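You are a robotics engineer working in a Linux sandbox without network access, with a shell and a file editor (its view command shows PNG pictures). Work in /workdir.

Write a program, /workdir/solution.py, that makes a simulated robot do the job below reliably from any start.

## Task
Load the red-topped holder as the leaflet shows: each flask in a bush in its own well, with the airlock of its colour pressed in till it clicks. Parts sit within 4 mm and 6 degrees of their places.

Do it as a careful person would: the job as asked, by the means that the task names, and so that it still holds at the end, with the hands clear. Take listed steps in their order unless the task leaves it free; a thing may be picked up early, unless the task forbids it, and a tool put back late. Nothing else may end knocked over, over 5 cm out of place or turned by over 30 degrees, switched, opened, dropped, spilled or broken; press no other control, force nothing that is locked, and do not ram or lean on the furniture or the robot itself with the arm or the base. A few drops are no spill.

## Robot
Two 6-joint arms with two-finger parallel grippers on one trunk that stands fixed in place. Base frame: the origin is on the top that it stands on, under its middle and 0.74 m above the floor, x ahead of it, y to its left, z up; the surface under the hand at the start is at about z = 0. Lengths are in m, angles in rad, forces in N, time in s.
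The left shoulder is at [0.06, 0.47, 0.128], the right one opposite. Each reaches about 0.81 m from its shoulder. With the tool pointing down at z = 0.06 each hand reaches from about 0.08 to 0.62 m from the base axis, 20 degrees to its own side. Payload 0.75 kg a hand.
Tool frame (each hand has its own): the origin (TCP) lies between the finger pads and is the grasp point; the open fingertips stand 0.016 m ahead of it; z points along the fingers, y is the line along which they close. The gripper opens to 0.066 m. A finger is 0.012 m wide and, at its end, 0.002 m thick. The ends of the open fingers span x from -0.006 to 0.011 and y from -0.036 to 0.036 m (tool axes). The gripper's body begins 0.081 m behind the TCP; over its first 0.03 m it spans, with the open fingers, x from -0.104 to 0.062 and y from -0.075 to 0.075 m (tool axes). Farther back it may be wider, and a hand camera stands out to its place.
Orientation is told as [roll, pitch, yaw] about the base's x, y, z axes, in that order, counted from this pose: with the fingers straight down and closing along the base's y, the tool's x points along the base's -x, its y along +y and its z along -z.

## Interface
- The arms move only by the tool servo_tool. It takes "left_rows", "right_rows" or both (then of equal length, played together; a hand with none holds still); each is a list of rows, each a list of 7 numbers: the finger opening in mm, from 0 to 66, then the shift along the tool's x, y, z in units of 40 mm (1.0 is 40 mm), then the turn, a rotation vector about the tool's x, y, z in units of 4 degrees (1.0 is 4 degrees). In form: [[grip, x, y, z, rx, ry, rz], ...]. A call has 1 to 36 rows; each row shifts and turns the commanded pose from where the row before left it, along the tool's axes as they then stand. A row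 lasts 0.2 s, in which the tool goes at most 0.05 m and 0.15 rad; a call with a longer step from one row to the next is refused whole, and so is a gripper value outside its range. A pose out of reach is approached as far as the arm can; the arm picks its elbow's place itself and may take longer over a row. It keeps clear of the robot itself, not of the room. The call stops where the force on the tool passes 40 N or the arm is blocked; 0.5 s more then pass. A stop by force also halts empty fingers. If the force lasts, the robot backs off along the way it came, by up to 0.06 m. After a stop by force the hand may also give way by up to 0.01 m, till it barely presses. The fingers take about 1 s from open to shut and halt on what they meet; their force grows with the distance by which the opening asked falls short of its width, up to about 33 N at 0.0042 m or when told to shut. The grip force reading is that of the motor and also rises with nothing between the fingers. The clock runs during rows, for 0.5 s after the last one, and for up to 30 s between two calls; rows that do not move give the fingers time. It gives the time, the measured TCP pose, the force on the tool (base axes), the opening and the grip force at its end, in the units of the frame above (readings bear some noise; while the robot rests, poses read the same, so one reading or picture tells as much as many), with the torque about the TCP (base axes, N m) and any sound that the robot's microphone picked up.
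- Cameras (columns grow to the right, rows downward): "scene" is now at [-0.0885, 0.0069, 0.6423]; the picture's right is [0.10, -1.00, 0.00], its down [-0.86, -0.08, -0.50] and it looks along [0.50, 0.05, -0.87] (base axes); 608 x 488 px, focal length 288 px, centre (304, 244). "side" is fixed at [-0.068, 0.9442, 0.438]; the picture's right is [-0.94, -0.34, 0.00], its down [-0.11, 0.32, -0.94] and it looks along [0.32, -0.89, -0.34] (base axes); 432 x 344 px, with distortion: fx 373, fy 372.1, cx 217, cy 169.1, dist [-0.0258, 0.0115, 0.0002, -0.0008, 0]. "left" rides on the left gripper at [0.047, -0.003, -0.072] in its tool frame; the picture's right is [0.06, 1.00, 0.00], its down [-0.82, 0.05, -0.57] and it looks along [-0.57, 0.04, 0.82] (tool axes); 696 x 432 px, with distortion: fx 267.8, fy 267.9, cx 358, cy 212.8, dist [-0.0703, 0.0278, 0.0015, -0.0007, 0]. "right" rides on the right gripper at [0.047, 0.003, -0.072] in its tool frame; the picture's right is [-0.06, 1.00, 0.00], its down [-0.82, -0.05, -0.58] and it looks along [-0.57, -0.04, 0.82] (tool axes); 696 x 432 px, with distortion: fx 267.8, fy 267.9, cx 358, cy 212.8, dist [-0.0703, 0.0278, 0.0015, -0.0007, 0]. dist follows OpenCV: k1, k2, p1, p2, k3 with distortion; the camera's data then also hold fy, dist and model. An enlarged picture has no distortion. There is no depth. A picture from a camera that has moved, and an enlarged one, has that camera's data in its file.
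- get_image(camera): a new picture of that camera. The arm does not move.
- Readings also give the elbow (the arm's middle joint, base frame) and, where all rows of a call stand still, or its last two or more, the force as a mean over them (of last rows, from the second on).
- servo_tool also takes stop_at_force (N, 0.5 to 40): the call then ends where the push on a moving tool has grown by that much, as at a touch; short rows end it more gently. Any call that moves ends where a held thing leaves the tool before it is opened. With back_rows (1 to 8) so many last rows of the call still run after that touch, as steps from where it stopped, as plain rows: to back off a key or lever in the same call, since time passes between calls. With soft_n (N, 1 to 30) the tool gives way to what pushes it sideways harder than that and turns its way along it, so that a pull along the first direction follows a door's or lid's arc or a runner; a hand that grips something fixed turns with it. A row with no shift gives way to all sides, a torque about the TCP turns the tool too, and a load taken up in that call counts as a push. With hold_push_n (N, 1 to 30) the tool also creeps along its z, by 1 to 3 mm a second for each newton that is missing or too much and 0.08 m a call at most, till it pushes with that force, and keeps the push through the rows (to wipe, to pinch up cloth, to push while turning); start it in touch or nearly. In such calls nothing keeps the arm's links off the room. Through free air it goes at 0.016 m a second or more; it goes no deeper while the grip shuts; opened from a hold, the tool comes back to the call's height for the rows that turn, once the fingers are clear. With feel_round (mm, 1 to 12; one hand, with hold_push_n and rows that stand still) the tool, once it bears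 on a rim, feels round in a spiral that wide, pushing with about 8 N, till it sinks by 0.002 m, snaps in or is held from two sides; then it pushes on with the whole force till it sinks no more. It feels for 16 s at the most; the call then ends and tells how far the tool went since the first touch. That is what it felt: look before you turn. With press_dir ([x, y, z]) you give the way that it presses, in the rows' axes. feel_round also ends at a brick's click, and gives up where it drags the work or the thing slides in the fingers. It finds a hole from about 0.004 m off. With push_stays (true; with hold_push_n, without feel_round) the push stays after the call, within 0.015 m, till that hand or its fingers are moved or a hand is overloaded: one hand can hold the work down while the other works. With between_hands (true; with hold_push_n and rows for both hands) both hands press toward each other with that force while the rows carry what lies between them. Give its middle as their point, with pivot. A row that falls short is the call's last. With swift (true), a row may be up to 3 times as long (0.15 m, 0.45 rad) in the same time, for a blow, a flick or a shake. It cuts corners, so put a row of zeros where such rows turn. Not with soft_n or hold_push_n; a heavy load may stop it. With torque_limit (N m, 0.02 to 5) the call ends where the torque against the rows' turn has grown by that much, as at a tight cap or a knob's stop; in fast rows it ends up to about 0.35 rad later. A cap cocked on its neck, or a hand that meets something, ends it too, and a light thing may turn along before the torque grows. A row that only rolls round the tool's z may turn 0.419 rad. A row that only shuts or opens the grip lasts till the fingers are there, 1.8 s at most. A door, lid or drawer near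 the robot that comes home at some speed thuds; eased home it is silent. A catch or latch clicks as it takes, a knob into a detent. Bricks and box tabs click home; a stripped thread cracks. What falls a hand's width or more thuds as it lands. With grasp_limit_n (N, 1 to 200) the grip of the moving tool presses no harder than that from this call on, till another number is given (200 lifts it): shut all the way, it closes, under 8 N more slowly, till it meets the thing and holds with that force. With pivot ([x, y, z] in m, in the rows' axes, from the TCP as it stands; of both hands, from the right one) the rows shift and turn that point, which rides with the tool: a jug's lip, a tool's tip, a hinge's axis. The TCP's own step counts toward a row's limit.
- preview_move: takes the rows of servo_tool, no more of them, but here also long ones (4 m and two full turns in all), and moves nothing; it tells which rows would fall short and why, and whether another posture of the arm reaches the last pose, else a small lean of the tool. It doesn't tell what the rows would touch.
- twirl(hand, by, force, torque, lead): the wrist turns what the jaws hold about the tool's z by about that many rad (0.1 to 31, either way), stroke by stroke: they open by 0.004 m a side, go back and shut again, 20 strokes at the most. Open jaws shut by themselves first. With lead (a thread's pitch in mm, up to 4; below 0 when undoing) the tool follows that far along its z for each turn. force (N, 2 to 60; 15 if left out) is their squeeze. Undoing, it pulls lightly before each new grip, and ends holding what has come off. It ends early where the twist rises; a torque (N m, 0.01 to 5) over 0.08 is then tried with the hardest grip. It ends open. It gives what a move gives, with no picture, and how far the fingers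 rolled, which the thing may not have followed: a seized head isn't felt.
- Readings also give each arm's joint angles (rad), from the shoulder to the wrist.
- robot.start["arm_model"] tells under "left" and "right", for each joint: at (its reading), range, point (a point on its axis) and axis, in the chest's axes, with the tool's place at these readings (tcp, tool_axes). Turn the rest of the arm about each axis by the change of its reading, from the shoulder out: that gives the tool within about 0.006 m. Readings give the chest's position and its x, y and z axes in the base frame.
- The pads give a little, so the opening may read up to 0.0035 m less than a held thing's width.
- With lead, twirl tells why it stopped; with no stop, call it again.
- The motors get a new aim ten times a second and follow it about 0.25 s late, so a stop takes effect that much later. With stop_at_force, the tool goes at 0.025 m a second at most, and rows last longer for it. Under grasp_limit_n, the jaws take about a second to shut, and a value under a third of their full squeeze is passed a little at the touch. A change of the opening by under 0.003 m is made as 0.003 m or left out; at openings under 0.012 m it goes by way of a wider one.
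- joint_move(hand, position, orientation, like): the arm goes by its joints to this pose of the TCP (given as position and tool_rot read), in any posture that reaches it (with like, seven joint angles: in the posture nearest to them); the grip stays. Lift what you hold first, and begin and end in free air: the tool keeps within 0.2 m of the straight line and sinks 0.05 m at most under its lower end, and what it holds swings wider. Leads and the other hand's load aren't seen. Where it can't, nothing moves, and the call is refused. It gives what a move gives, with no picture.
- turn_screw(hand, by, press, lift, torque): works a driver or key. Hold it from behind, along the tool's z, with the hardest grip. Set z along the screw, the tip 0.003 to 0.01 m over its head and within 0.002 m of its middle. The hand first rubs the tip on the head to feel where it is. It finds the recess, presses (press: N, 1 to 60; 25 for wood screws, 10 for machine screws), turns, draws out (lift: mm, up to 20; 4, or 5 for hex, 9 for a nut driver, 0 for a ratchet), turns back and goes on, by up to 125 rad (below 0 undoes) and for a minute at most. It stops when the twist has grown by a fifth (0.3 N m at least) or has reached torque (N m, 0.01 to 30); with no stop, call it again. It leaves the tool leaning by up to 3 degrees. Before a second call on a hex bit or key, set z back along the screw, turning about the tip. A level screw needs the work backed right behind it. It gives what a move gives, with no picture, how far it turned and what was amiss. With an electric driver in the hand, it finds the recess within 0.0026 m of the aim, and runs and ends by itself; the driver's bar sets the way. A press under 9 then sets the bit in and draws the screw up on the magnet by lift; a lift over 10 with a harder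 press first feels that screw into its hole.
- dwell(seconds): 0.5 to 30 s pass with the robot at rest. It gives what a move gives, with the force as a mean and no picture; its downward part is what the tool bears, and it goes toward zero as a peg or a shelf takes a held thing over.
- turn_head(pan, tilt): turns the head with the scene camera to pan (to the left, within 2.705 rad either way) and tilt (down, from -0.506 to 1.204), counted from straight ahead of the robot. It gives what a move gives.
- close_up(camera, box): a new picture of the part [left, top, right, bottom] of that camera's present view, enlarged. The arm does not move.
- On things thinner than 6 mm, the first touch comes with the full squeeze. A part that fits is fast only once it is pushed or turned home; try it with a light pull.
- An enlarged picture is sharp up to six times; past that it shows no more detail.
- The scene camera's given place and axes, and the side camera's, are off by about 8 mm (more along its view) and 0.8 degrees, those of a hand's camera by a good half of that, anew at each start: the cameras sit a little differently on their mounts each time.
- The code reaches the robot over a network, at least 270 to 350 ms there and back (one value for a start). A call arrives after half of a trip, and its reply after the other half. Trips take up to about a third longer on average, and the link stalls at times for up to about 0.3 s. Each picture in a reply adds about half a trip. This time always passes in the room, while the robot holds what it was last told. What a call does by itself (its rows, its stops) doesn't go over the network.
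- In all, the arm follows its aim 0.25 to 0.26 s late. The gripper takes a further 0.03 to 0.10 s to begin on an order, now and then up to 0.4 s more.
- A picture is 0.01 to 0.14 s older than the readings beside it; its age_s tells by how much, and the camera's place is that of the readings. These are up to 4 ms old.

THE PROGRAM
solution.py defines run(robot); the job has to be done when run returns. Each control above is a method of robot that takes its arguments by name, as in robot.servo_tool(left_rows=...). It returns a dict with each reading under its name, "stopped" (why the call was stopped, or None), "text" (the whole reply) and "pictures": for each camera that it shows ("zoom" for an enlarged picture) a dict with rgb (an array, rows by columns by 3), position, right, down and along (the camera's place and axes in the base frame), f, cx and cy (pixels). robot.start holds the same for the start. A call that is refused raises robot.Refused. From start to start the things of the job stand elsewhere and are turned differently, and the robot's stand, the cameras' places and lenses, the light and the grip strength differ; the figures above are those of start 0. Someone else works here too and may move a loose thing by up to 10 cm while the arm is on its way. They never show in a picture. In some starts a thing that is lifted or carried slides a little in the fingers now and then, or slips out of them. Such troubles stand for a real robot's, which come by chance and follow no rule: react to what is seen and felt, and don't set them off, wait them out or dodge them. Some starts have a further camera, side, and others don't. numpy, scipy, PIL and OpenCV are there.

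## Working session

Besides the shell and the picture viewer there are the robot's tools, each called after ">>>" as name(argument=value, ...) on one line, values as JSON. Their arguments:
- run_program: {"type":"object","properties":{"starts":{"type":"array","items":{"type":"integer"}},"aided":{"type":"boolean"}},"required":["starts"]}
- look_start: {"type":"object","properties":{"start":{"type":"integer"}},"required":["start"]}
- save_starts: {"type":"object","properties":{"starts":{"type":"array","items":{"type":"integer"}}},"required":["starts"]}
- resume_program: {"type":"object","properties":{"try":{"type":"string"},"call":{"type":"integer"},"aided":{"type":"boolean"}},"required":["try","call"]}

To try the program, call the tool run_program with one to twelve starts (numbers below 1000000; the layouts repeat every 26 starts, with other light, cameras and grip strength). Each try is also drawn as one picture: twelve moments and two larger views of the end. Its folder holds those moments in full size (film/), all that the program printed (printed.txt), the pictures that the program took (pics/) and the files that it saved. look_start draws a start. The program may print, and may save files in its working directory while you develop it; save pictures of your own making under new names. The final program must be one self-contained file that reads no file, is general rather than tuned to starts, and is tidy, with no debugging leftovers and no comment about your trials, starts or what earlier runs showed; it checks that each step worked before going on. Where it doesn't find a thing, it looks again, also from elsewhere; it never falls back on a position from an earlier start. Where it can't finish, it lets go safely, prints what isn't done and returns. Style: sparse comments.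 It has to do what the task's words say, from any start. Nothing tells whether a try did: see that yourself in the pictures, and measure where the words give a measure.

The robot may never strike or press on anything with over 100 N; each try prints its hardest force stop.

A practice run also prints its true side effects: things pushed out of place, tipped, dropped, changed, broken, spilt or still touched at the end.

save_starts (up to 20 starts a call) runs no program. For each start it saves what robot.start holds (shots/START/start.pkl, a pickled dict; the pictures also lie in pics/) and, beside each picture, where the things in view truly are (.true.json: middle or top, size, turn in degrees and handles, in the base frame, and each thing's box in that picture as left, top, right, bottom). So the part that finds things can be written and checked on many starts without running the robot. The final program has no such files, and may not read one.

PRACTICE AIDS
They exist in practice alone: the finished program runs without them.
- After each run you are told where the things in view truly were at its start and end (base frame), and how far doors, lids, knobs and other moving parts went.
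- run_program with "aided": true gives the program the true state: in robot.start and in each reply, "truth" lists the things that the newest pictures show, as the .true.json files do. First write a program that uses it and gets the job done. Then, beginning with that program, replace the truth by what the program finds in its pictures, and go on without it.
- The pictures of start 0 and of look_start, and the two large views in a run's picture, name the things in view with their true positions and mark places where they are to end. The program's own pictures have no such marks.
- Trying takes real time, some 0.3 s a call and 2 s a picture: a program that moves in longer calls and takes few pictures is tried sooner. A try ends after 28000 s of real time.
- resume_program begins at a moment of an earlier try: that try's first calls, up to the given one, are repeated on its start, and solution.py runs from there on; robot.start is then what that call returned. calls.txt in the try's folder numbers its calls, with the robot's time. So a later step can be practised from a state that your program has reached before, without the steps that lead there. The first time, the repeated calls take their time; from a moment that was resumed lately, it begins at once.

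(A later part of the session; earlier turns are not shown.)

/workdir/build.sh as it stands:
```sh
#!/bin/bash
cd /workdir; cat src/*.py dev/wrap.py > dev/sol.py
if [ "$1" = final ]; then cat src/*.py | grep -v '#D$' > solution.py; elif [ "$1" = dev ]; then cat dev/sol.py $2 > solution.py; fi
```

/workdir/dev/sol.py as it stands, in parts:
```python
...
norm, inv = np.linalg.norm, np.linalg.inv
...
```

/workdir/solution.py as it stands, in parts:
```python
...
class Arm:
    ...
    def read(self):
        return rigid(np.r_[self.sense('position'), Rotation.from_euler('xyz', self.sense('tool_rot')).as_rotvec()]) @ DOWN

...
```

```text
.........................................................................................................................................................................................................................................................................................................................................................................................................................................................................................................................................................................................................................................................................................................................................................................................................................................................................................................................................................................................................................................................................................................................................................................................................................................................................................................................................................................................................................................................................................................................................................................................................................................................................................................................................................................................................................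..........................................................................................................................................................................................................................................................................................................................................................................................................................................................................................................................................................................................................................................................................................................................................................................

start 228: the program ran to its end; ended at 583 s after 366 calls; force stops 0; side effects: none; picture: runs/017_start228/film.png
truly, at the start (base frame, m): well bush middle [0.316, -0.197, 0.025], turned -19.0 degrees; red banded flask middle [0.455, 0.25, 0.064], turned 81.0 degrees; well bush middle [0.357, -0.53, 0.025], turned -43.0 degrees; yellow banded flask middle [0.253, 0.431, 0.064], turned 103.0 degrees; well bush middle [0.296, -0.282, 0.025], turned 94.0 degrees; blue banded flask middle [0.113, 0.037, 0.064], turned 126.0 degrees; well bush middle [0.156, -0.212, 0.025], turned -22.0 degrees; green banded flask middle [0.425, -0.05, 0.064], turned 58.0 degrees; red topped airlock middle [0.358, -0.075, 0.046], turned 39.0 degrees; yellow topped airlock middle [0.518, -0.258, 0.04], turned 85.0 degrees; blue topped airlock middle [0.199, -0.403, 0.04], turned 166.0 degrees; green topped airlock middle [0.418, -0.402, 0.015], turned 97.0 degrees; leaflet middle [0.619, 0.117, 0.133], turned -88.0 degrees
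truly, at the end (base frame, m): well bush middle [0.351, 0.0, 0.033], turned -7.0 degrees; red banded flask middle [0.353, 0.084, 0.07], turned 57.0 degrees; well bush middle [0.352, 0.085, 0.033], turned 30.0 degrees; yellow banded flask middle [0.265, -0.001, 0.07], turned 53.0 degrees; well bush middle [0.267, -0.085, 0.033], turned 118.0 degrees; blue banded flask middle [0.351, 0.0, 0.07], turned 150.0 degrees; well bush middle [0.266, -0.001, 0.033], turned -19.0 degrees; green banded flask middle [0.266, -0.085, 0.07], turned 71.0 degrees; red topped airlock middle [0.353, 0.084, 0.16], turned 15.0 degrees; yellow topped airlock middle [0.265, -0.001, 0.16], turned 130.0 degrees; blue topped airlock middle [0.351, 0.0, 0.16], turned 70.0 degrees; green topped airlock middle [0.266, -0.085, 0.16], turned -163.0 degrees
........................................................................................................................................................................................................................................................................................................................................................................................................................................................................................................................................................................................................................................................................................................................................................................................................................................................................................................................................................................................................................................................................................................................................................................................................................................................................................................................................................................................................................................................................................................................................................................................................................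...........................................................................................................................................................................................................................................................................................................................................................................................................................................................................................................................................................................................................................................................................................................................................................................................................................................................................................................................................................................

start 229: the program ran to its end; ended at 651 s after 394 calls; force stops 0; side effects: none; picture: runs/017_start229/film.png
truly, at the start (base frame, m): well bush middle [0.424, -0.216, 0.025], turned -155.0 degrees; red banded flask middle [0.15, 0.128, 0.064], turned -144.0 degrees; well bush middle [0.376, -0.617, 0.025], turned 97.0 degrees; yellow banded flask middle [0.046, 0.241, 0.064], turned 162.0 degrees; well bush middle [0.117, 0.019, 0.025], turned -123.0 degrees; blue banded flask middle [0.326, 0.372, 0.064], turned -157.0 degrees; well bush middle [0.045, -0.309, 0.025], turned 16.0 degrees; green banded flask middle [0.453, 0.107, 0.064], turned 113.0 degrees; red topped airlock middle [0.399, -0.353, 0.04], turned -26.0 degrees; yellow topped airlock middle [0.464, -0.514, 0.04], turned -93.0 degrees; blue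 topped airlock middle [0.251, -0.232, 0.04], turned 39.0 degrees; green topped airlock middle [0.204, -0.453, 0.015], turned 92.0 degrees
truly, at the end (base frame, m): well bush middle [0.352, -0.05, 0.033], turned -105.0 degrees; red banded flask middle [0.35, 0.034, 0.07], turned -120.0 degrees; well bush middle [0.267, -0.135, 0.033], turned -174.0 degrees; yellow banded flask middle [0.266, -0.05, 0.07], turned -174.0 degrees; well bush middle [0.351, 0.034, 0.033], turned -101.0 degrees; blue banded flask middle [0.351, -0.049, 0.07], turned 167.0 degrees; well bush middle [0.266, -0.05, 0.033], turned -19.0 degrees; green banded flask middle [0.267, -0.136, 0.07], turned 102.0 degrees; red topped airlock middle [0.35, 0.034, 0.16], turned 10.0 degrees; yellow topped airlock middle [0.266, -0.05, 0.16], turned -20.0 degrees; blue topped airlock middle [0.351, -0.049, 0.16], turned 51.0 degrees; green topped airlock middle [0.267, -0.136, 0.16], turned 136.0 degrees
.................................................................................................................................................................................................................................................................................................................................................................................................................................................................................................................................................................................................................................................................................................................................................................................................................................................................................................................................................................................................................................................................................................................................................................................................................................................................................................................................................................................................................................................................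..................................................................................................................................................................................................................................................................................................................................................................................................................................................................................................................................................................................................................................................................................................................................................................................................................................................................................................................................................................................................................................................................................................................................

start 230: the program ran to its end; ended at 659 s after 397 calls; force stops 0; side effects: none; picture: runs/017_start230/film.png
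truly, at the start (base frame, m): well bush middle [0.423, -0.126, 0.025], turned -90.0 degrees; red banded flask middle [0.266, 0.067, 0.07], turned -97.0 degrees; well bush middle [0.257, -0.118, 0.025], turned 51.0 degrees; yellow banded flask middle [0.415, 0.312, 0.064], turned -46.0 degrees; well bush middle [0.134, -0.027, 0.025], turned 25.0 degrees; blue banded flask middle [0.307, 0.355, 0.05], turned -27.0 degrees; well bush middle [0.407, -0.356, 0.025], turned -82.0 degrees; green banded flask middle [0.167, 0.185, 0.064], turned 129.0 degrees; red topped airlock middle [0.4, -0.032, 0.04], turned -49.0 degrees; yellow topped airlock middle [0.148, -0.323, 0.04], turned -92.0 degrees; blue topped airlock middle [0.07, -0.129, 0.04], turned 107.0 degrees; green topped airlock middle [0.54, -0.263, 0.04], turned 147.0 degrees; leaflet middle [0.607, 0.117, 0.133], turned -97.0 degrees
truly, at the end (base frame, m): well bush middle [0.351, 0.15, 0.033], turned -65.0 degrees; red banded flask middle [0.351, 0.235, 0.07], turned -73.0 degrees; well bush middle [0.266, 0.149, 0.033], turned 61.0 degrees; yellow banded flask middle [0.267, 0.149, 0.07], turned -82.0 degrees; well bush middle [0.351, 0.235, 0.033], turned 46.0 degrees; blue banded flask middle [0.351, 0.149, 0.07], turned -173.0 degrees; well bush middle [0.266, 0.065, 0.033], turned -36.0 degrees; green banded flask middle [0.266, 0.064, 0.07], turned 129.0 degrees; red topped airlock middle [0.351, 0.235, 0.16], turned -25.0 degrees; yellow topped airlock middle [0.267, 0.15, 0.16], turned -44.0 degrees; blue topped airlock middle [0.351, 0.149, 0.16], turned 155.0 degrees; green topped airlock middle [0.266, 0.064, 0.16], turned -165.0 degrees
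................................................................................................................................................................................................................................................................................................................................................................................................................................................................................................................................................................................................................................................................................................................................................................................................................................................................................................................................................................................................................................................................................................................................................................................................................................................................................................................................................................................................................................................................................................................................................................................................................................................................................................................................................................................................................................................................................................................................................................................................................................................................................................................................................................................................................................................................................................................................................................................................................................................................................................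...................................................................................................

start 212: the program ran to its end; ended at 629 s after 399 calls; force stops 0; side effects: none; picture: runs/017_start212/film.png
truly, at the start (base frame, m): well bush middle [0.172, 0.25, 0.025], turned -166.0 degrees; red banded flask middle [0.422, 0.494, 0.064], turned 145.0 degrees; well bush middle [0.168, -0.125, 0.025], turned 0.0 degrees; yellow banded flask middle [0.364, 0.412, 0.064], turned 87.0 degrees; well bush middle [0.133, 0.115, 0.025], turned -42.0 degrees; blue banded flask middle [0.485, 0.589, 0.064], turned -131.0 degrees; well bush middle [0.427, 0.061, 0.025], turned 117.0 degrees; green banded flask middle [0.19, 0.541, 0.065], turned -148.0 degrees; red topped airlock middle [0.265, 0.167, 0.046], turned -58.0 degrees; yellow topped airlock middle [0.081, -0.171, 0.04], turned 80.0 degrees; blue topped airlock middle [0.214, -0.318, 0.04], turned 21.0 degrees; green topped airlock middle [0.352, 0.075, 0.04], turned 174.0 degrees; leaflet middle [0.597, 0.309, 0.133], turned -93.0 degrees
truly, at the end (base frame, m): well bush middle [0.351, 0.335, 0.033], turned -130.0 degrees; red banded flask middle [0.35, 0.335, 0.07], turned 120.0 degrees; well bush middle [0.267, 0.165, 0.033], turned 26.0 degrees; yellow banded flask middle [0.266, 0.249, 0.07], turned 51.0 degrees; well bush middle [0.266, 0.25, 0.033], turned -18.0 degrees; blue banded flask middle [0.351, 0.252, 0.07], turned -179.0 degrees; well bush middle [0.351, 0.251, 0.033], turned 129.0 degrees; green banded flask middle [0.268, 0.166, 0.07], turned 128.0 degrees; red topped airlock middle [0.35, 0.335, 0.16], turned -33.0 degrees; yellow topped airlock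 middle [0.266, 0.249, 0.16], turned 128.0 degrees; blue topped airlock middle [0.351, 0.252, 0.16], turned 81.0 degrees; green topped airlock middle [0.268, 0.166, 0.16], turned 174.0 degrees; leaflet middle [0.597, 0.309, 0.133], turned -93.0 degrees
...................................................................................................................................................................................................................................................................................................................................................................................................................................................................................................................................................................................................................................................................................................................................................................................................................................................................................................................................................................................................................................................................................................................................................................................................................................................................................................................................................................................................................................................................................................................................................................................................................................................................................................................................................................................................................................................................................................................................................................................................................................................................................................................................................................................................................................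................................................................................................................................................................................................................................................................................................................................................................

start 215: the program ran to its end; ended at 566 s after 368 calls; force stops 0; side effects: none; picture: runs/017_start215/film.png
truly, at the start (base frame, m): well bush middle [0.453, 0.324, 0.025], turned 143.0 degrees; red banded flask middle [0.246, 0.414, 0.064], turned -165.0 degrees; well bush middle [0.42, -0.201, 0.025], turned 89.0 degrees; yellow banded flask middle [0.167, 0.643, 0.064], turned 157.0 degrees; well bush middle [0.253, 0.044, 0.025], turned 104.0 degrees; blue banded flask middle [0.414, 0.495, 0.064], turned 118.0 degrees; well bush middle [0.146, -0.061, 0.025], turned 92.0 degrees; green banded flask middle [0.394, 0.419, 0.064], turned -54.0 degrees; red topped airlock middle [0.08, 0.116, 0.04], turned -38.0 degrees; yellow topped airlock middle [0.222, -0.27, 0.04], turned 125.0 degrees; blue topped airlock middle [0.167, -0.163, 0.04], turned -123.0 degrees; green topped airlock middle [0.451, 0.112, 0.04], turned 34.0 degrees; leaflet middle [0.631, 0.25, 0.133], turned -86.0 degrees
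truly, at the end (base frame, m): well bush middle [0.267, 0.25, 0.033], turned 118.0 degrees; red banded flask middle [0.352, 0.336, 0.07], turned -178.0 degrees; well bush middle [0.267, 0.165, 0.033], turned 113.0 degrees; yellow banded flask middle [0.268, 0.249, 0.07], turned 49.0 degrees; well bush middle [0.352, 0.336, 0.033], turned 141.0 degrees; blue banded flask middle [0.351, 0.25, 0.07], turned 83.0 degrees; well bush middle [0.352, 0.25, 0.033], turned 137.0 degrees; green banded flask middle [0.268, 0.165, 0.07], turned -102.0 degrees; red topped airlock middle [0.352, 0.336, 0.16], turned 22.0 degrees; yellow topped airlock middle [0.268, 0.249, 0.16], turned -175.0 degrees; blue topped airlock middle [0.351, 0.25, 0.16], turned -75.0 degrees; green topped airlock middle [0.268, 0.165, 0.16], turned 22.0 degrees
.......................................................................................................................................................................................................................................................................................................................................................................................................................................................................................................................................................................................................................................................................................................................................................................................................................................................................................................................................................................................................................................................................................................................................................................................................................................................................................................................................................................................................................................................................................................................................................................................................................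............................................................................................................................................................................................................................................................................................................................................................................................................................................................................................................................................................................................................................................................................................................................................................................................................................................................................................................................................................................

start 218: the program ran to its end; ended at 624 s after 396 calls; force stops 0; side effects: none; picture: runs/017_start218/film.png
truly, at the start (base frame, m): well bush middle [0.461, 0.071, 0.025], turned 43.0 degrees; red banded flask middle [0.383, 0.409, 0.064], turned 6.0 degrees; well bush middle [0.332, 0.027, 0.025], turned 109.0 degrees; yellow banded flask middle [0.272, 0.414, 0.066], turned 9.0 degrees; well bush middle [0.159, -0.187, 0.025], turned 176.0 degrees; blue banded flask middle [0.2, 0.613, 0.064], turned 115.0 degrees; well bush middle [0.236, 0.051, 0.025], turned -25.0 degrees; green banded flask middle [0.509, 0.45, 0.064], turned -95.0 degrees; red topped airlock middle [0.435, -0.293, 0.04], turned -120.0 degrees; yellow topped airlock middle [0.114, 0.089, 0.04], turned -57.0 degrees; blue topped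 airlock middle [0.288, -0.053, 0.04], turned 120.0 degrees; green topped airlock middle [0.493, -0.232, 0.04], turned -73.0 degrees; leaflet middle [0.628, 0.165, 0.133], turned -92.0 degrees
truly, at the end (base frame, m): well bush middle [0.266, 0.165, 0.033], turned 32.0 degrees; red banded flask middle [0.351, 0.336, 0.07], turned -6.0 degrees; well bush middle [0.351, 0.251, 0.033], turned 131.0 degrees; yellow banded flask middle [0.267, 0.251, 0.07], turned -27.0 degrees; well bush middle [0.267, 0.25, 0.033], turned -152.0 degrees; blue banded flask middle [0.35, 0.252, 0.07], turned 31.0 degrees; well bush middle [0.351, 0.336, 0.033], turned 36.0 degrees; green banded flask middle [0.265, 0.165, 0.07], turned -143.0 degrees; red topped airlock middle [0.351, 0.336, 0.16], turned -47.0 degrees; yellow topped airlock middle [0.267, 0.251, 0.16], turned -22.0 degrees; blue topped airlock middle [0.35, 0.252, 0.16], turned 144.0 degrees; green topped airlock middle [0.265, 0.165, 0.16], turned -49.0 degrees
......................................................................................................................................................................................................................................................................................................................................................................................................................................................................................................................................................................................................................................................................................................................................................................................................................................................................................................................................................................................................................................................................................................................................................................................................................................................................................................................................................................................................................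.............................................................................................................................................................................................................................................................................................................................................................................................................................................................................................................................................................................................................................................................................................................................................................................................................................................................................................................................................................................................................................................................................................................................................................................

start 226: the program ran to its end; ended at 663 s after 391 calls; force stops 0; side effects: none; picture: runs/017_start226/film.png
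truly, at the start (base frame, m): well bush middle [0.187, -0.129, 0.025], turned 161.0 degrees; red banded flask middle [0.445, 0.467, 0.064], turned -51.0 degrees; well bush middle [0.067, -0.161, 0.025], turned -13.0 degrees; yellow banded flask middle [0.435, 0.126, 0.064], turned 146.0 degrees; well bush middle [0.089, -0.338, 0.025], turned -55.0 degrees; blue banded flask middle [0.122, 0.154, 0.064], turned 97.0 degrees; well bush middle [0.434, -0.289, 0.025], turned -50.0 degrees; green banded flask middle [0.432, 0.21, 0.064], turned 156.0 degrees; red topped airlock middle [0.513, -0.394, 0.04], turned -9.0 degrees; yellow topped airlock middle [0.512, -0.259, 0.04], turned -90.0 degrees; blue topped airlock middle [0.281, -0.196, 0.04], turned 98.0 degrees; green topped airlock middle [0.103, -0.273, 0.04], turned 1.0 degrees; leaflet middle [0.596, 0.041, 0.133], turned -91.0 degrees
truly, at the end (base frame, m): well bush middle [0.351, 0.135, 0.033], turned -175.0 degrees; red banded flask middle [0.352, 0.135, 0.07], turned -99.0 degrees; well bush middle [0.266, 0.05, 0.033], turned -40.0 degrees; yellow banded flask middle [0.267, 0.05, 0.07], turned 124.0 degrees; well bush middle [0.266, -0.035, 0.033], turned -45.0 degrees; blue banded flask middle [0.352, 0.049, 0.07], turned 121.0 degrees; well bush middle [0.352, 0.049, 0.033], turned -16.0 degrees; green banded flask middle [0.267, -0.035, 0.07], turned 121.0 degrees; red topped airlock middle [0.352, 0.135, 0.16], turned 99.0 degrees; yellow topped airlock middle [0.267, 0.05, 0.16], turned -42.0 degrees; blue topped airlock middle [0.352, 0.049, 0.16], turned 111.0 degrees; green topped airlock middle [0.267, -0.035, 0.16], turned -11.0 degrees
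................................................................................................................................................................................................................................................................................................................................................................................................................................................................................................................................................................................................................................................................................................................................................................................................................................................................................................................................................................................................................................................................................................................................................................................................................................................................................................................................................................................................................................................................................................................................................................................................................................................................................................................................................................................................................................................................................................................................................................................................................................................................................................................................................................................................................................................................................................................................................................................................................................................................................................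...................................................................................................
```

```bash
cd /workdir/dev; python rep.py 017; cat > sp2.py <<'E'
import re,glob,sys,numpy as np
from collections import defaultdict
D=defaultdict(list)
for d in sorted(glob.glob(f'/workdir/runs/{sys.argv[1]}*')):
    prev=False
    for l in open(d+'/printed.txt'):
        m=re.match(r'\[.*?\] spot (.*?) (\d\.\d\d) \[(.*?)\]',l)
        if m:D[m[1].split()[-1],prev].append([float(m[2]),np.linalg.norm(np.array(m[3].split(),float))])
        prev=bool(m)
for k,v in sorted(D.items()):
    v=np.array(v);print(k,len(v),'q',np.percentile(v[:,0],[0,5,50]).round(2),'d',np.percentile(v[:,1],[50,95,100]).round(1))
E
python sp2.py 017; grep -h "leaflet says" ../runs/017*/printed.txt | sort | uniq -c
```

```text
--- 017_start209 carries 13 snaps 4  619] cpu 46.75 wall 1025.27
   [261 439] press 12 [-2.4 -5.5 -0.4] 1.04 [ 3.1 8.1 11.1]
--- 017_start212 carries 14 snaps 4  626] cpu 47.51 wall 1066.68
   pans [3, 40, 47]
   [61 110] load red airlock 0.91 [ -0.2 0.4 -2. 43.8 -11.5 -13.3]
--- 017_start215 carries 13 snaps 4 8 563] cpu 42.41 wall 969.95
--- 017_start218 carries 14 snaps 4 6 621] cpu 44.75 wall 983.25
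   pans [3, 40, 47]
   [136 225] load bush 0.86 [ 4.2 0.1 9.8 27.7 -3.8 -16.1]
   [260 414] load blue airlock 0.86 [ -0.3 0.1 -2.8 8.5 -15.9 -2.6]
--- 017_start220 carries 14 snaps 4  605] cpu 54.12 wall 1125.36
   [98 171] spot bush 0.15 [14.2 -1.4 -3.9] 0.00
   Trying again: the bush is not where it was seen.
   [284 451] track red airlock 0.06 [-2.1 8.1 -0. ]
--- 017_start222 carries 15 snaps 4  661] cpu 53.29 wall 1059.71
   [75 141] spot bush 0.15 [ -6.3 -12.2 13.9] 0.00
   Trying again: the bush is not where it was seen.
   [273 451] down -3 [ 99.6 -116.5 0.7] [ 0.1 0. 15.2]
--- 017_start226 carries 14 snaps 4  659] cpu 48.00 wall 1033.52
   [55 112] load bush 0.89 [ 2.7 -0. 6.3 3.7 -6. -1.2]
   [128 235] route 14 [4 0] [-7.2 -7.2 25. ]
   [133 246] down -3 [ 199.3 -279.6 0.1] [-3.1 1.5 21.3]
   [375 638] load red airlock 0.74 [ 0.2 0.2 0.4 4. -104.7 -1.1]
   [377 643] load red airlock 0.89 [ 1.5 -0.3 2.5 -5.7 83.7 1.1]
--- 017_start228 carries 13 snaps 4 6 580] cpu 42.33 wall 933.78
   [326 518] load green airlock 0.85 [-1.3 -0.1 3.6 4.6 24.9 -6.1]
--- 017_start229 carries 14 snaps 4  648] cpu 57.64 wall 1045.60
   [329 545] load green airlock 0.76 [ -2.7 -0.1 2.3 6.8 -432.4 -10.6]
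   [329 545] route 27 [0 1] [-10.5 -10.5 9.5]
   [335 557] down -6 [ 139. -218.9 14.7] [ 3.7 -1.3 17.1]
--- 017_start230 carries 14 snaps 4  656] cpu 48.32 wall 1078.71
   [287 487] press 8 [-2.3 -4.7 2. ] 0.56 [2.4 7.3 7.2]
('airlock', False) 54 q [0.79 0.85 0.91] d [2.  5.2 7.9]
('airlock', True) 54 q [0.83 0.86 0.93] d [0.5 0.8 1.1]
('bush', False) 43 q [0.15 0.74 0.81] d [ 2.2  3.4 19.5]
('bush', True) 42 q [0.15 0.73 0.8 ] d [ 0.4  0.7 14.8]
('flask', False) 41 q [0.71 0.75 0.81] d [1.7 2.7 3. ]
('flask', True) 41 q [0.74 0.76 0.83] d [0.4 0.8 0.9]
     10 The leaflet says: red in A2, yellow in B1, blue in B2, green in C1.
```

View /workdir/runs/017_start220/film.png

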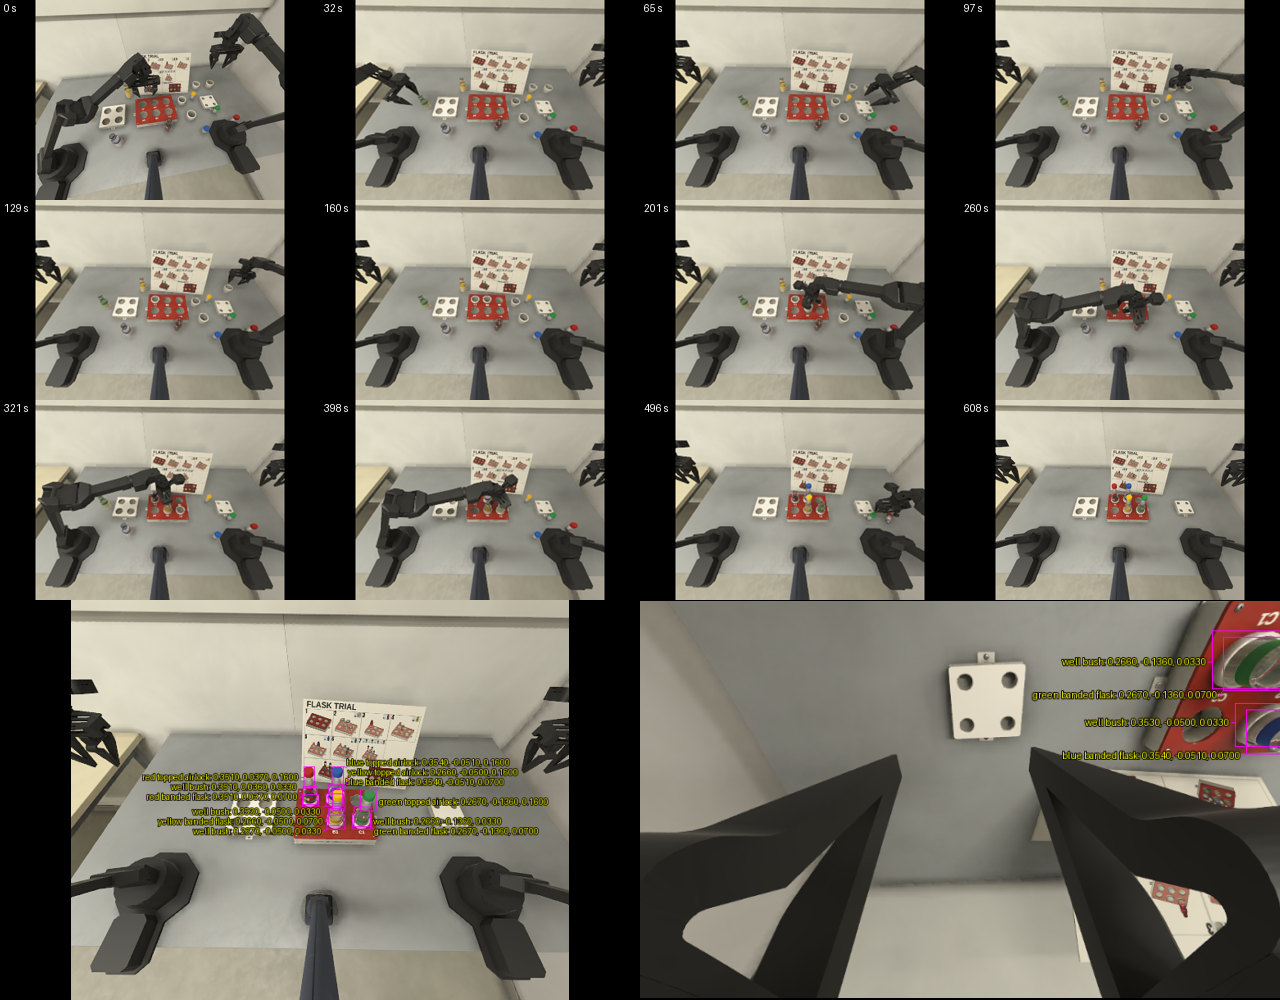

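```bash
cd /workdir; cp -r src src_017; ./build.sh final; awk 'length>120{print FILENAME": "FNR": "length": "$0}' solution.py | cut -c1-190; python -m pyflakes solution.py 2>&1 | head; python - <<'E'
import ast,re,collections
s=open('/workdir/solution.py').read();t=ast.parse(s)
words=collections.Counter(re.findall(r'[A-Za-z_]\w*',re.sub(r'""".*?"""|#.*?\n','\n',s,flags=re.S)))
for n in ast.walk(t):
    if isinstance(n,(ast.FunctionDef,ast.ClassDef)) and words[n.name]<2:print('unused def',n.name)
    if isinstance(n,ast.alias) and words[n.asname or n.name]<2:print('unused import',n.name)
    if isinstance(n,ast.Attribute) and isinstance(n.ctx,ast.Store) and words[n.attr]<2:print('unused attr',n.attr)
    if isinstance(n,ast.FunctionDef):
        st={x.id for x in ast.walk(n) if isinstance(x,ast.Name) and isinstance(x.ctx,ast.Store)}|{a.arg for a in n.args.args}
        ld={x.id for x in ast.walk(n) if isinstance(x,ast.Name) and isinstance(x.ctx,ast.Load)}
        if st-ld-{'_','self'}:print('unused local',n.name,st-ld-{'_','self'})
for n in t.body:
    if isinstance(n,ast.Assign):
        for x in ast.walk(n):
            if isinstance(x,ast.Name) and isinstance(x.ctx,ast.Store) and words[x.id]<2:print('unused global',x.id)
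E
grep -n "#" solution.py | grep -v -- "------" | cut -c1-150; ls runs/017_start220/pics | head -12
```

```text
solution.py: 174: 121: Kind = namedtuple('Kind', 'name edges solids opaque hollow mark hold width weight entry seat lying', defaults=[None] * 9)
solution.py: 443: 121:                                      (-42, -101.6, 1.2), (-86, -57.6, 1.2)]) + [60, 470, 0]) * [1, sign, 1] * MM, 4 * MM)
solution.py: 793: 124:         self.racks = [rack for rack in (self.find_fixture(view, shape, free, range(-42, 46, 6)) for shape in RACKS) if rack]
solution.py: 888: 124:                 and self.leaflet.distance(part.middle) > 8 * MM and -0.08 < part.foot[0] < self.holder.foot[0] + WALL_AHEAD)
solution.py: 957: 121:         mosaic = dict(rgb=np.zeros((3 * height, 3 * width, 3), np.uint8), **{k: 3 * whole[k] for k in ('f', 'cx', 'cy')})
solution.py: 987: 122:         return rigid(np.r_[self.sense('position'), Rotation.from_euler('xyz', self.sense('tool_rot')).as_rotvec()]) @ DOWN
solution.py: 1016: 125:                 apply(self.stand @ arm_frames(self.side, q)[0], FOREARM_SKIN), apply(self.stand @ upper_arm, UPPER_ARM_SKIN)]
solution.py: 1054: 121:         return (np.array([2.4, 11, 6, 2, 5.2, 2.3]) + [0, 1.35, 0, 0, 0, 0] * np.abs(torques(self.side, q, 0)[0])) / 1000
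solution.py: 1394: 124:         swing, reach, height, heading, tilt = grid(np.linspace(-0.6, 0.6, 5), np.linspace(0.22, 0.62, 6), [0.2, 0.24, 0.29],
solution.py: 1656: 124:         return [(kind, colour) for kind in (BUSH, FLASK, AIRLOCK) for colour in self.wells if not self.seated(kind, colour)]
solution.py: 1681: 121:                                or part not in parts and part.distance(spaces).min() < 14 * MM and self.scene.level(part))
solution.py: 1724: 121:         print('The leaflet says: ' + ', '.join(f'{colour} in {WELL_NAMES[k]}' for colour, k in self.wells.items()) + '.')
python3.13: No module named pyflakes
unused def run
unused local mark {'eye'}
unused def __str__
unused local may_hide {'eye'}
unused local edges {'eye'}
unused local edges {'eye'}
unused local follow {'start'}
168:# Edge samples: where, along what, toward which side the cue holds, and the cue.
171:# Turned parts, in mm from the foot. Solids and opaque pieces are (from, to, radius).
172:# Entry and seat are the foot's heights over the table where it goes in and where it rests.
173:# Lying is its lean in degrees when it is on its side.
191:# Outlines that suit the hand's camera: a bush in the fingers' shade, and a flask from above.
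448:# The arms keep out of the whole space over their foot plates.
452:# The bench, to which the holder is screwed, stands in a corner: the walls' distances ahead and to the right of it.
766:    # Fixed things
807:    # The leaflet
835:    # Loose parts
1018:    # Seeing
1051:    # Moving
1148:# Ways to hold a part: so many mm over the usual place, and so many degrees round from its top end.
1326:    # Getting about
1345:    # Looking
1504:    # Handling
1639:    # Deciding
000_left.json
000_left.png
000_right.json
000_right.png
000_scene.json
000_scene.png
000_side.json
000_side.png
005_zoom.json
005_zoom.png
006_zoom.json
006_zoom.png
```

```bash
cd /workdir; ls runs/00[1-4]*/pics/*zoom*.png | head -8; python -c "
import cv2,glob
for f in sorted(glob.glob('runs/00[1-3]*/pics/*zoom*.png'))[:8]:print(f,cv2.imread(f).shape)"; head -5 runs/001*/calls.txt | cut -c1-200
```

```text
runs/003_start1/pics/001_zoom.png
runs/003_start1/pics/002_zoom.png
runs/003_start1/pics/003_zoom.png
runs/003_start1/pics/004_zoom.png
runs/003_start1/pics/005_zoom.png
runs/003_start1/pics/006_zoom.png
runs/003_start1/pics/007_zoom.png
runs/003_start1/pics/008_zoom.png
runs/003_start1/pics/001_zoom.png (488, 608, 3)
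runs/003_start1/pics/002_zoom.png (488, 608, 3)
runs/003_start1/pics/003_zoom.png (488, 608, 3)
runs/003_start1/pics/004_zoom.png (488, 608, 3)
runs/003_start1/pics/005_zoom.png (488, 608, 3)
runs/003_start1/pics/006_zoom.png (488, 608, 3)
runs/003_start1/pics/007_zoom.png (488, 608, 3)
runs/003_start1/pics/008_zoom.png (488, 608, 3)head: cannot open 'runs/001*/calls.txt' for reading: No such file or directory
```

```bash
cd /workdir; head -12 runs/003_start1/calls.txt | cut -c1-140; python -c "
import cv2,numpy as np
I=[cv2.imread('runs/003_start1/pics/%03d_zoom.png'%k) for k in (2,3,4,5)]
cv2.imwrite('tmp/v.png',np.vstack([np.hstack(I[:2]),np.hstack(I[2:])]))"
```

```text
1 0.2 s close_up
2 0.7 s close_up
3 1.1 s close_up
4 1.6 s close_up
5 2.0 s close_up
6 2.5 s close_up
7 3.0 s close_up
8 3.4 s close_up
9 3.9 s close_up
10 4.3 s close_up
11 5.7 s servo_tool
12 6.0 s get_image
```

View /workdir/tmp/v.png

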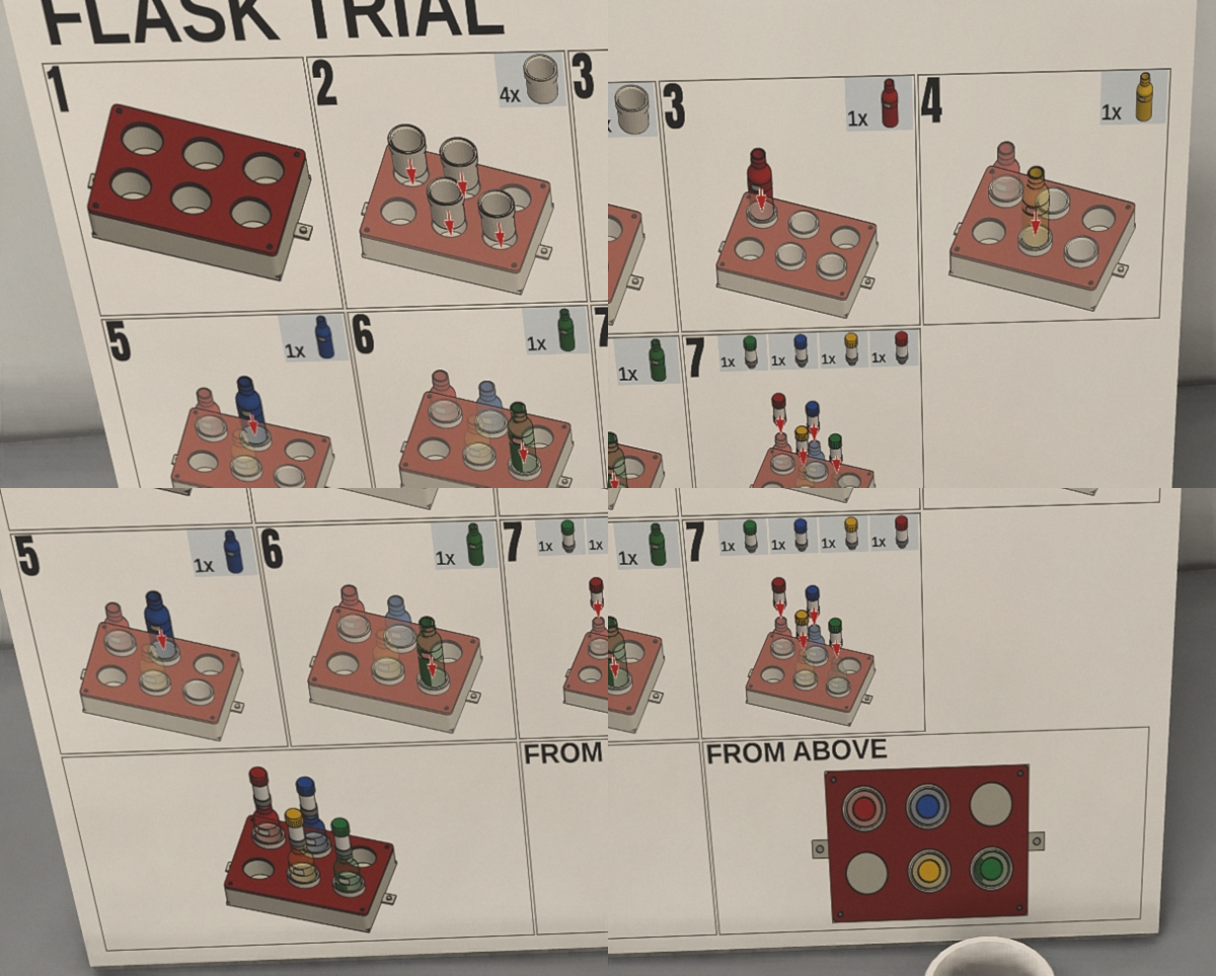

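```bash
cd /workdir; python - <<'E'
import re,glob,numpy as np
for d in sorted(glob.glob('runs/017*'))+sorted(glob.glob('runs/015*'))[:6]:
    row=[]
    for l in open(d+'/printed.txt'):
        if '===' in l:name=l.split('carry')[1].split('[')[0]
        m=re.match(r'\[.*?\] down (\S+) \[(.*?)\] \[(.*?)\]',l)
        if m:row.append('%s: z%.1f F%.0f'%(m[1],float(m[2].split()[2]),float(m[3].split()[2])))
        elif row:print(d[-3:],name,' | '.join(row));row=[]
E
```

```text
209  green airlock left  6: z5.8 F1 | 0: z0.8 F2 | -3: z0.5 F4
212  bush left  6: z5.0 F3 | 0: z0.8 F8 | -3: z0.9 F13
212  blue airlock left  6: z6.2 F2 | 0: z0.1 F2 | -3: z-0.1 F9
215  yellow airlock right  6: z5.3 F2 | 0: z0.3 F9 | -3: z0.1 F13
218  green airlock right  6: z5.6 F2 | 0: z2.4 F10 | -3: z2.3 F13
218  red airlock left  6: z6.2 F2 | 0: z2.6 F7
220  red airlock left  6: z6.1 F1 | 0: z1.2 F3 | -3: z1.3 F5
222  red airlock right  6: z6.5 F2 | 0: z0.5 F11 | -3: z0.7 F15
222  blue airlock left  6: z5.9 F2 | 0: z0.6 F4 | -3: z0.5 F4
226  bush right  6: z6.1 F2 | 0: z0.5 F9 | -3: z0.1 F21
226  red airlock right  6: z5.6 F2 | 0: z0.5 F8 | -3: z0.4 F12
228  green airlock right  6: z5.4 F1 | 0: z0.4 F1 | -3: z0.4 F2
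229  green airlock right  6: z20.4 F1 | 0: z15.6 F1 | -3: z15.0 F12 | -6: z14.7 F17
229  green airlock right  6: z6.1 F2 | 0: z1.6 F5 | -3: z1.5 F8
230  red flask left  6: z8.7 F1 | 0: z1.5 F0 | -3: z1.4 F10
230  yellow airlock left  6: z5.8 F1 | 0: z1.0 F12 | -3: z0.9 F15
t11  red airlock left  6: z5.8 F1 | 0: z0.6 F3 | -3: z0.4 F13
t15  red airlock right  6: z6.8 F2 | 0: z0.8 F5 | -3: z0.9 F10
t19  yellow airlock left  6: z6.3 F2 | 0: z-0.5 F2 | -3: z-0.7 F8 | -6: z-0.7 F13
t19  red airlock left  6: z5.9 F1 | 0: z0.3 F2 | -3: z-1.3 F11 | -6: z-1.3 F17
rt2  red airlock right  6: z5.3 F2 | 0: z0.7 F5 | -3: z0.8 F10
t21  green airlock right  6: z20.3 F2 | 0: z15.8 F6 | -3: z15.3 F14
t21  green airlock right  6: z6.1 F1 | 0: z0.6 F6 | -3: z0.3 F13
```

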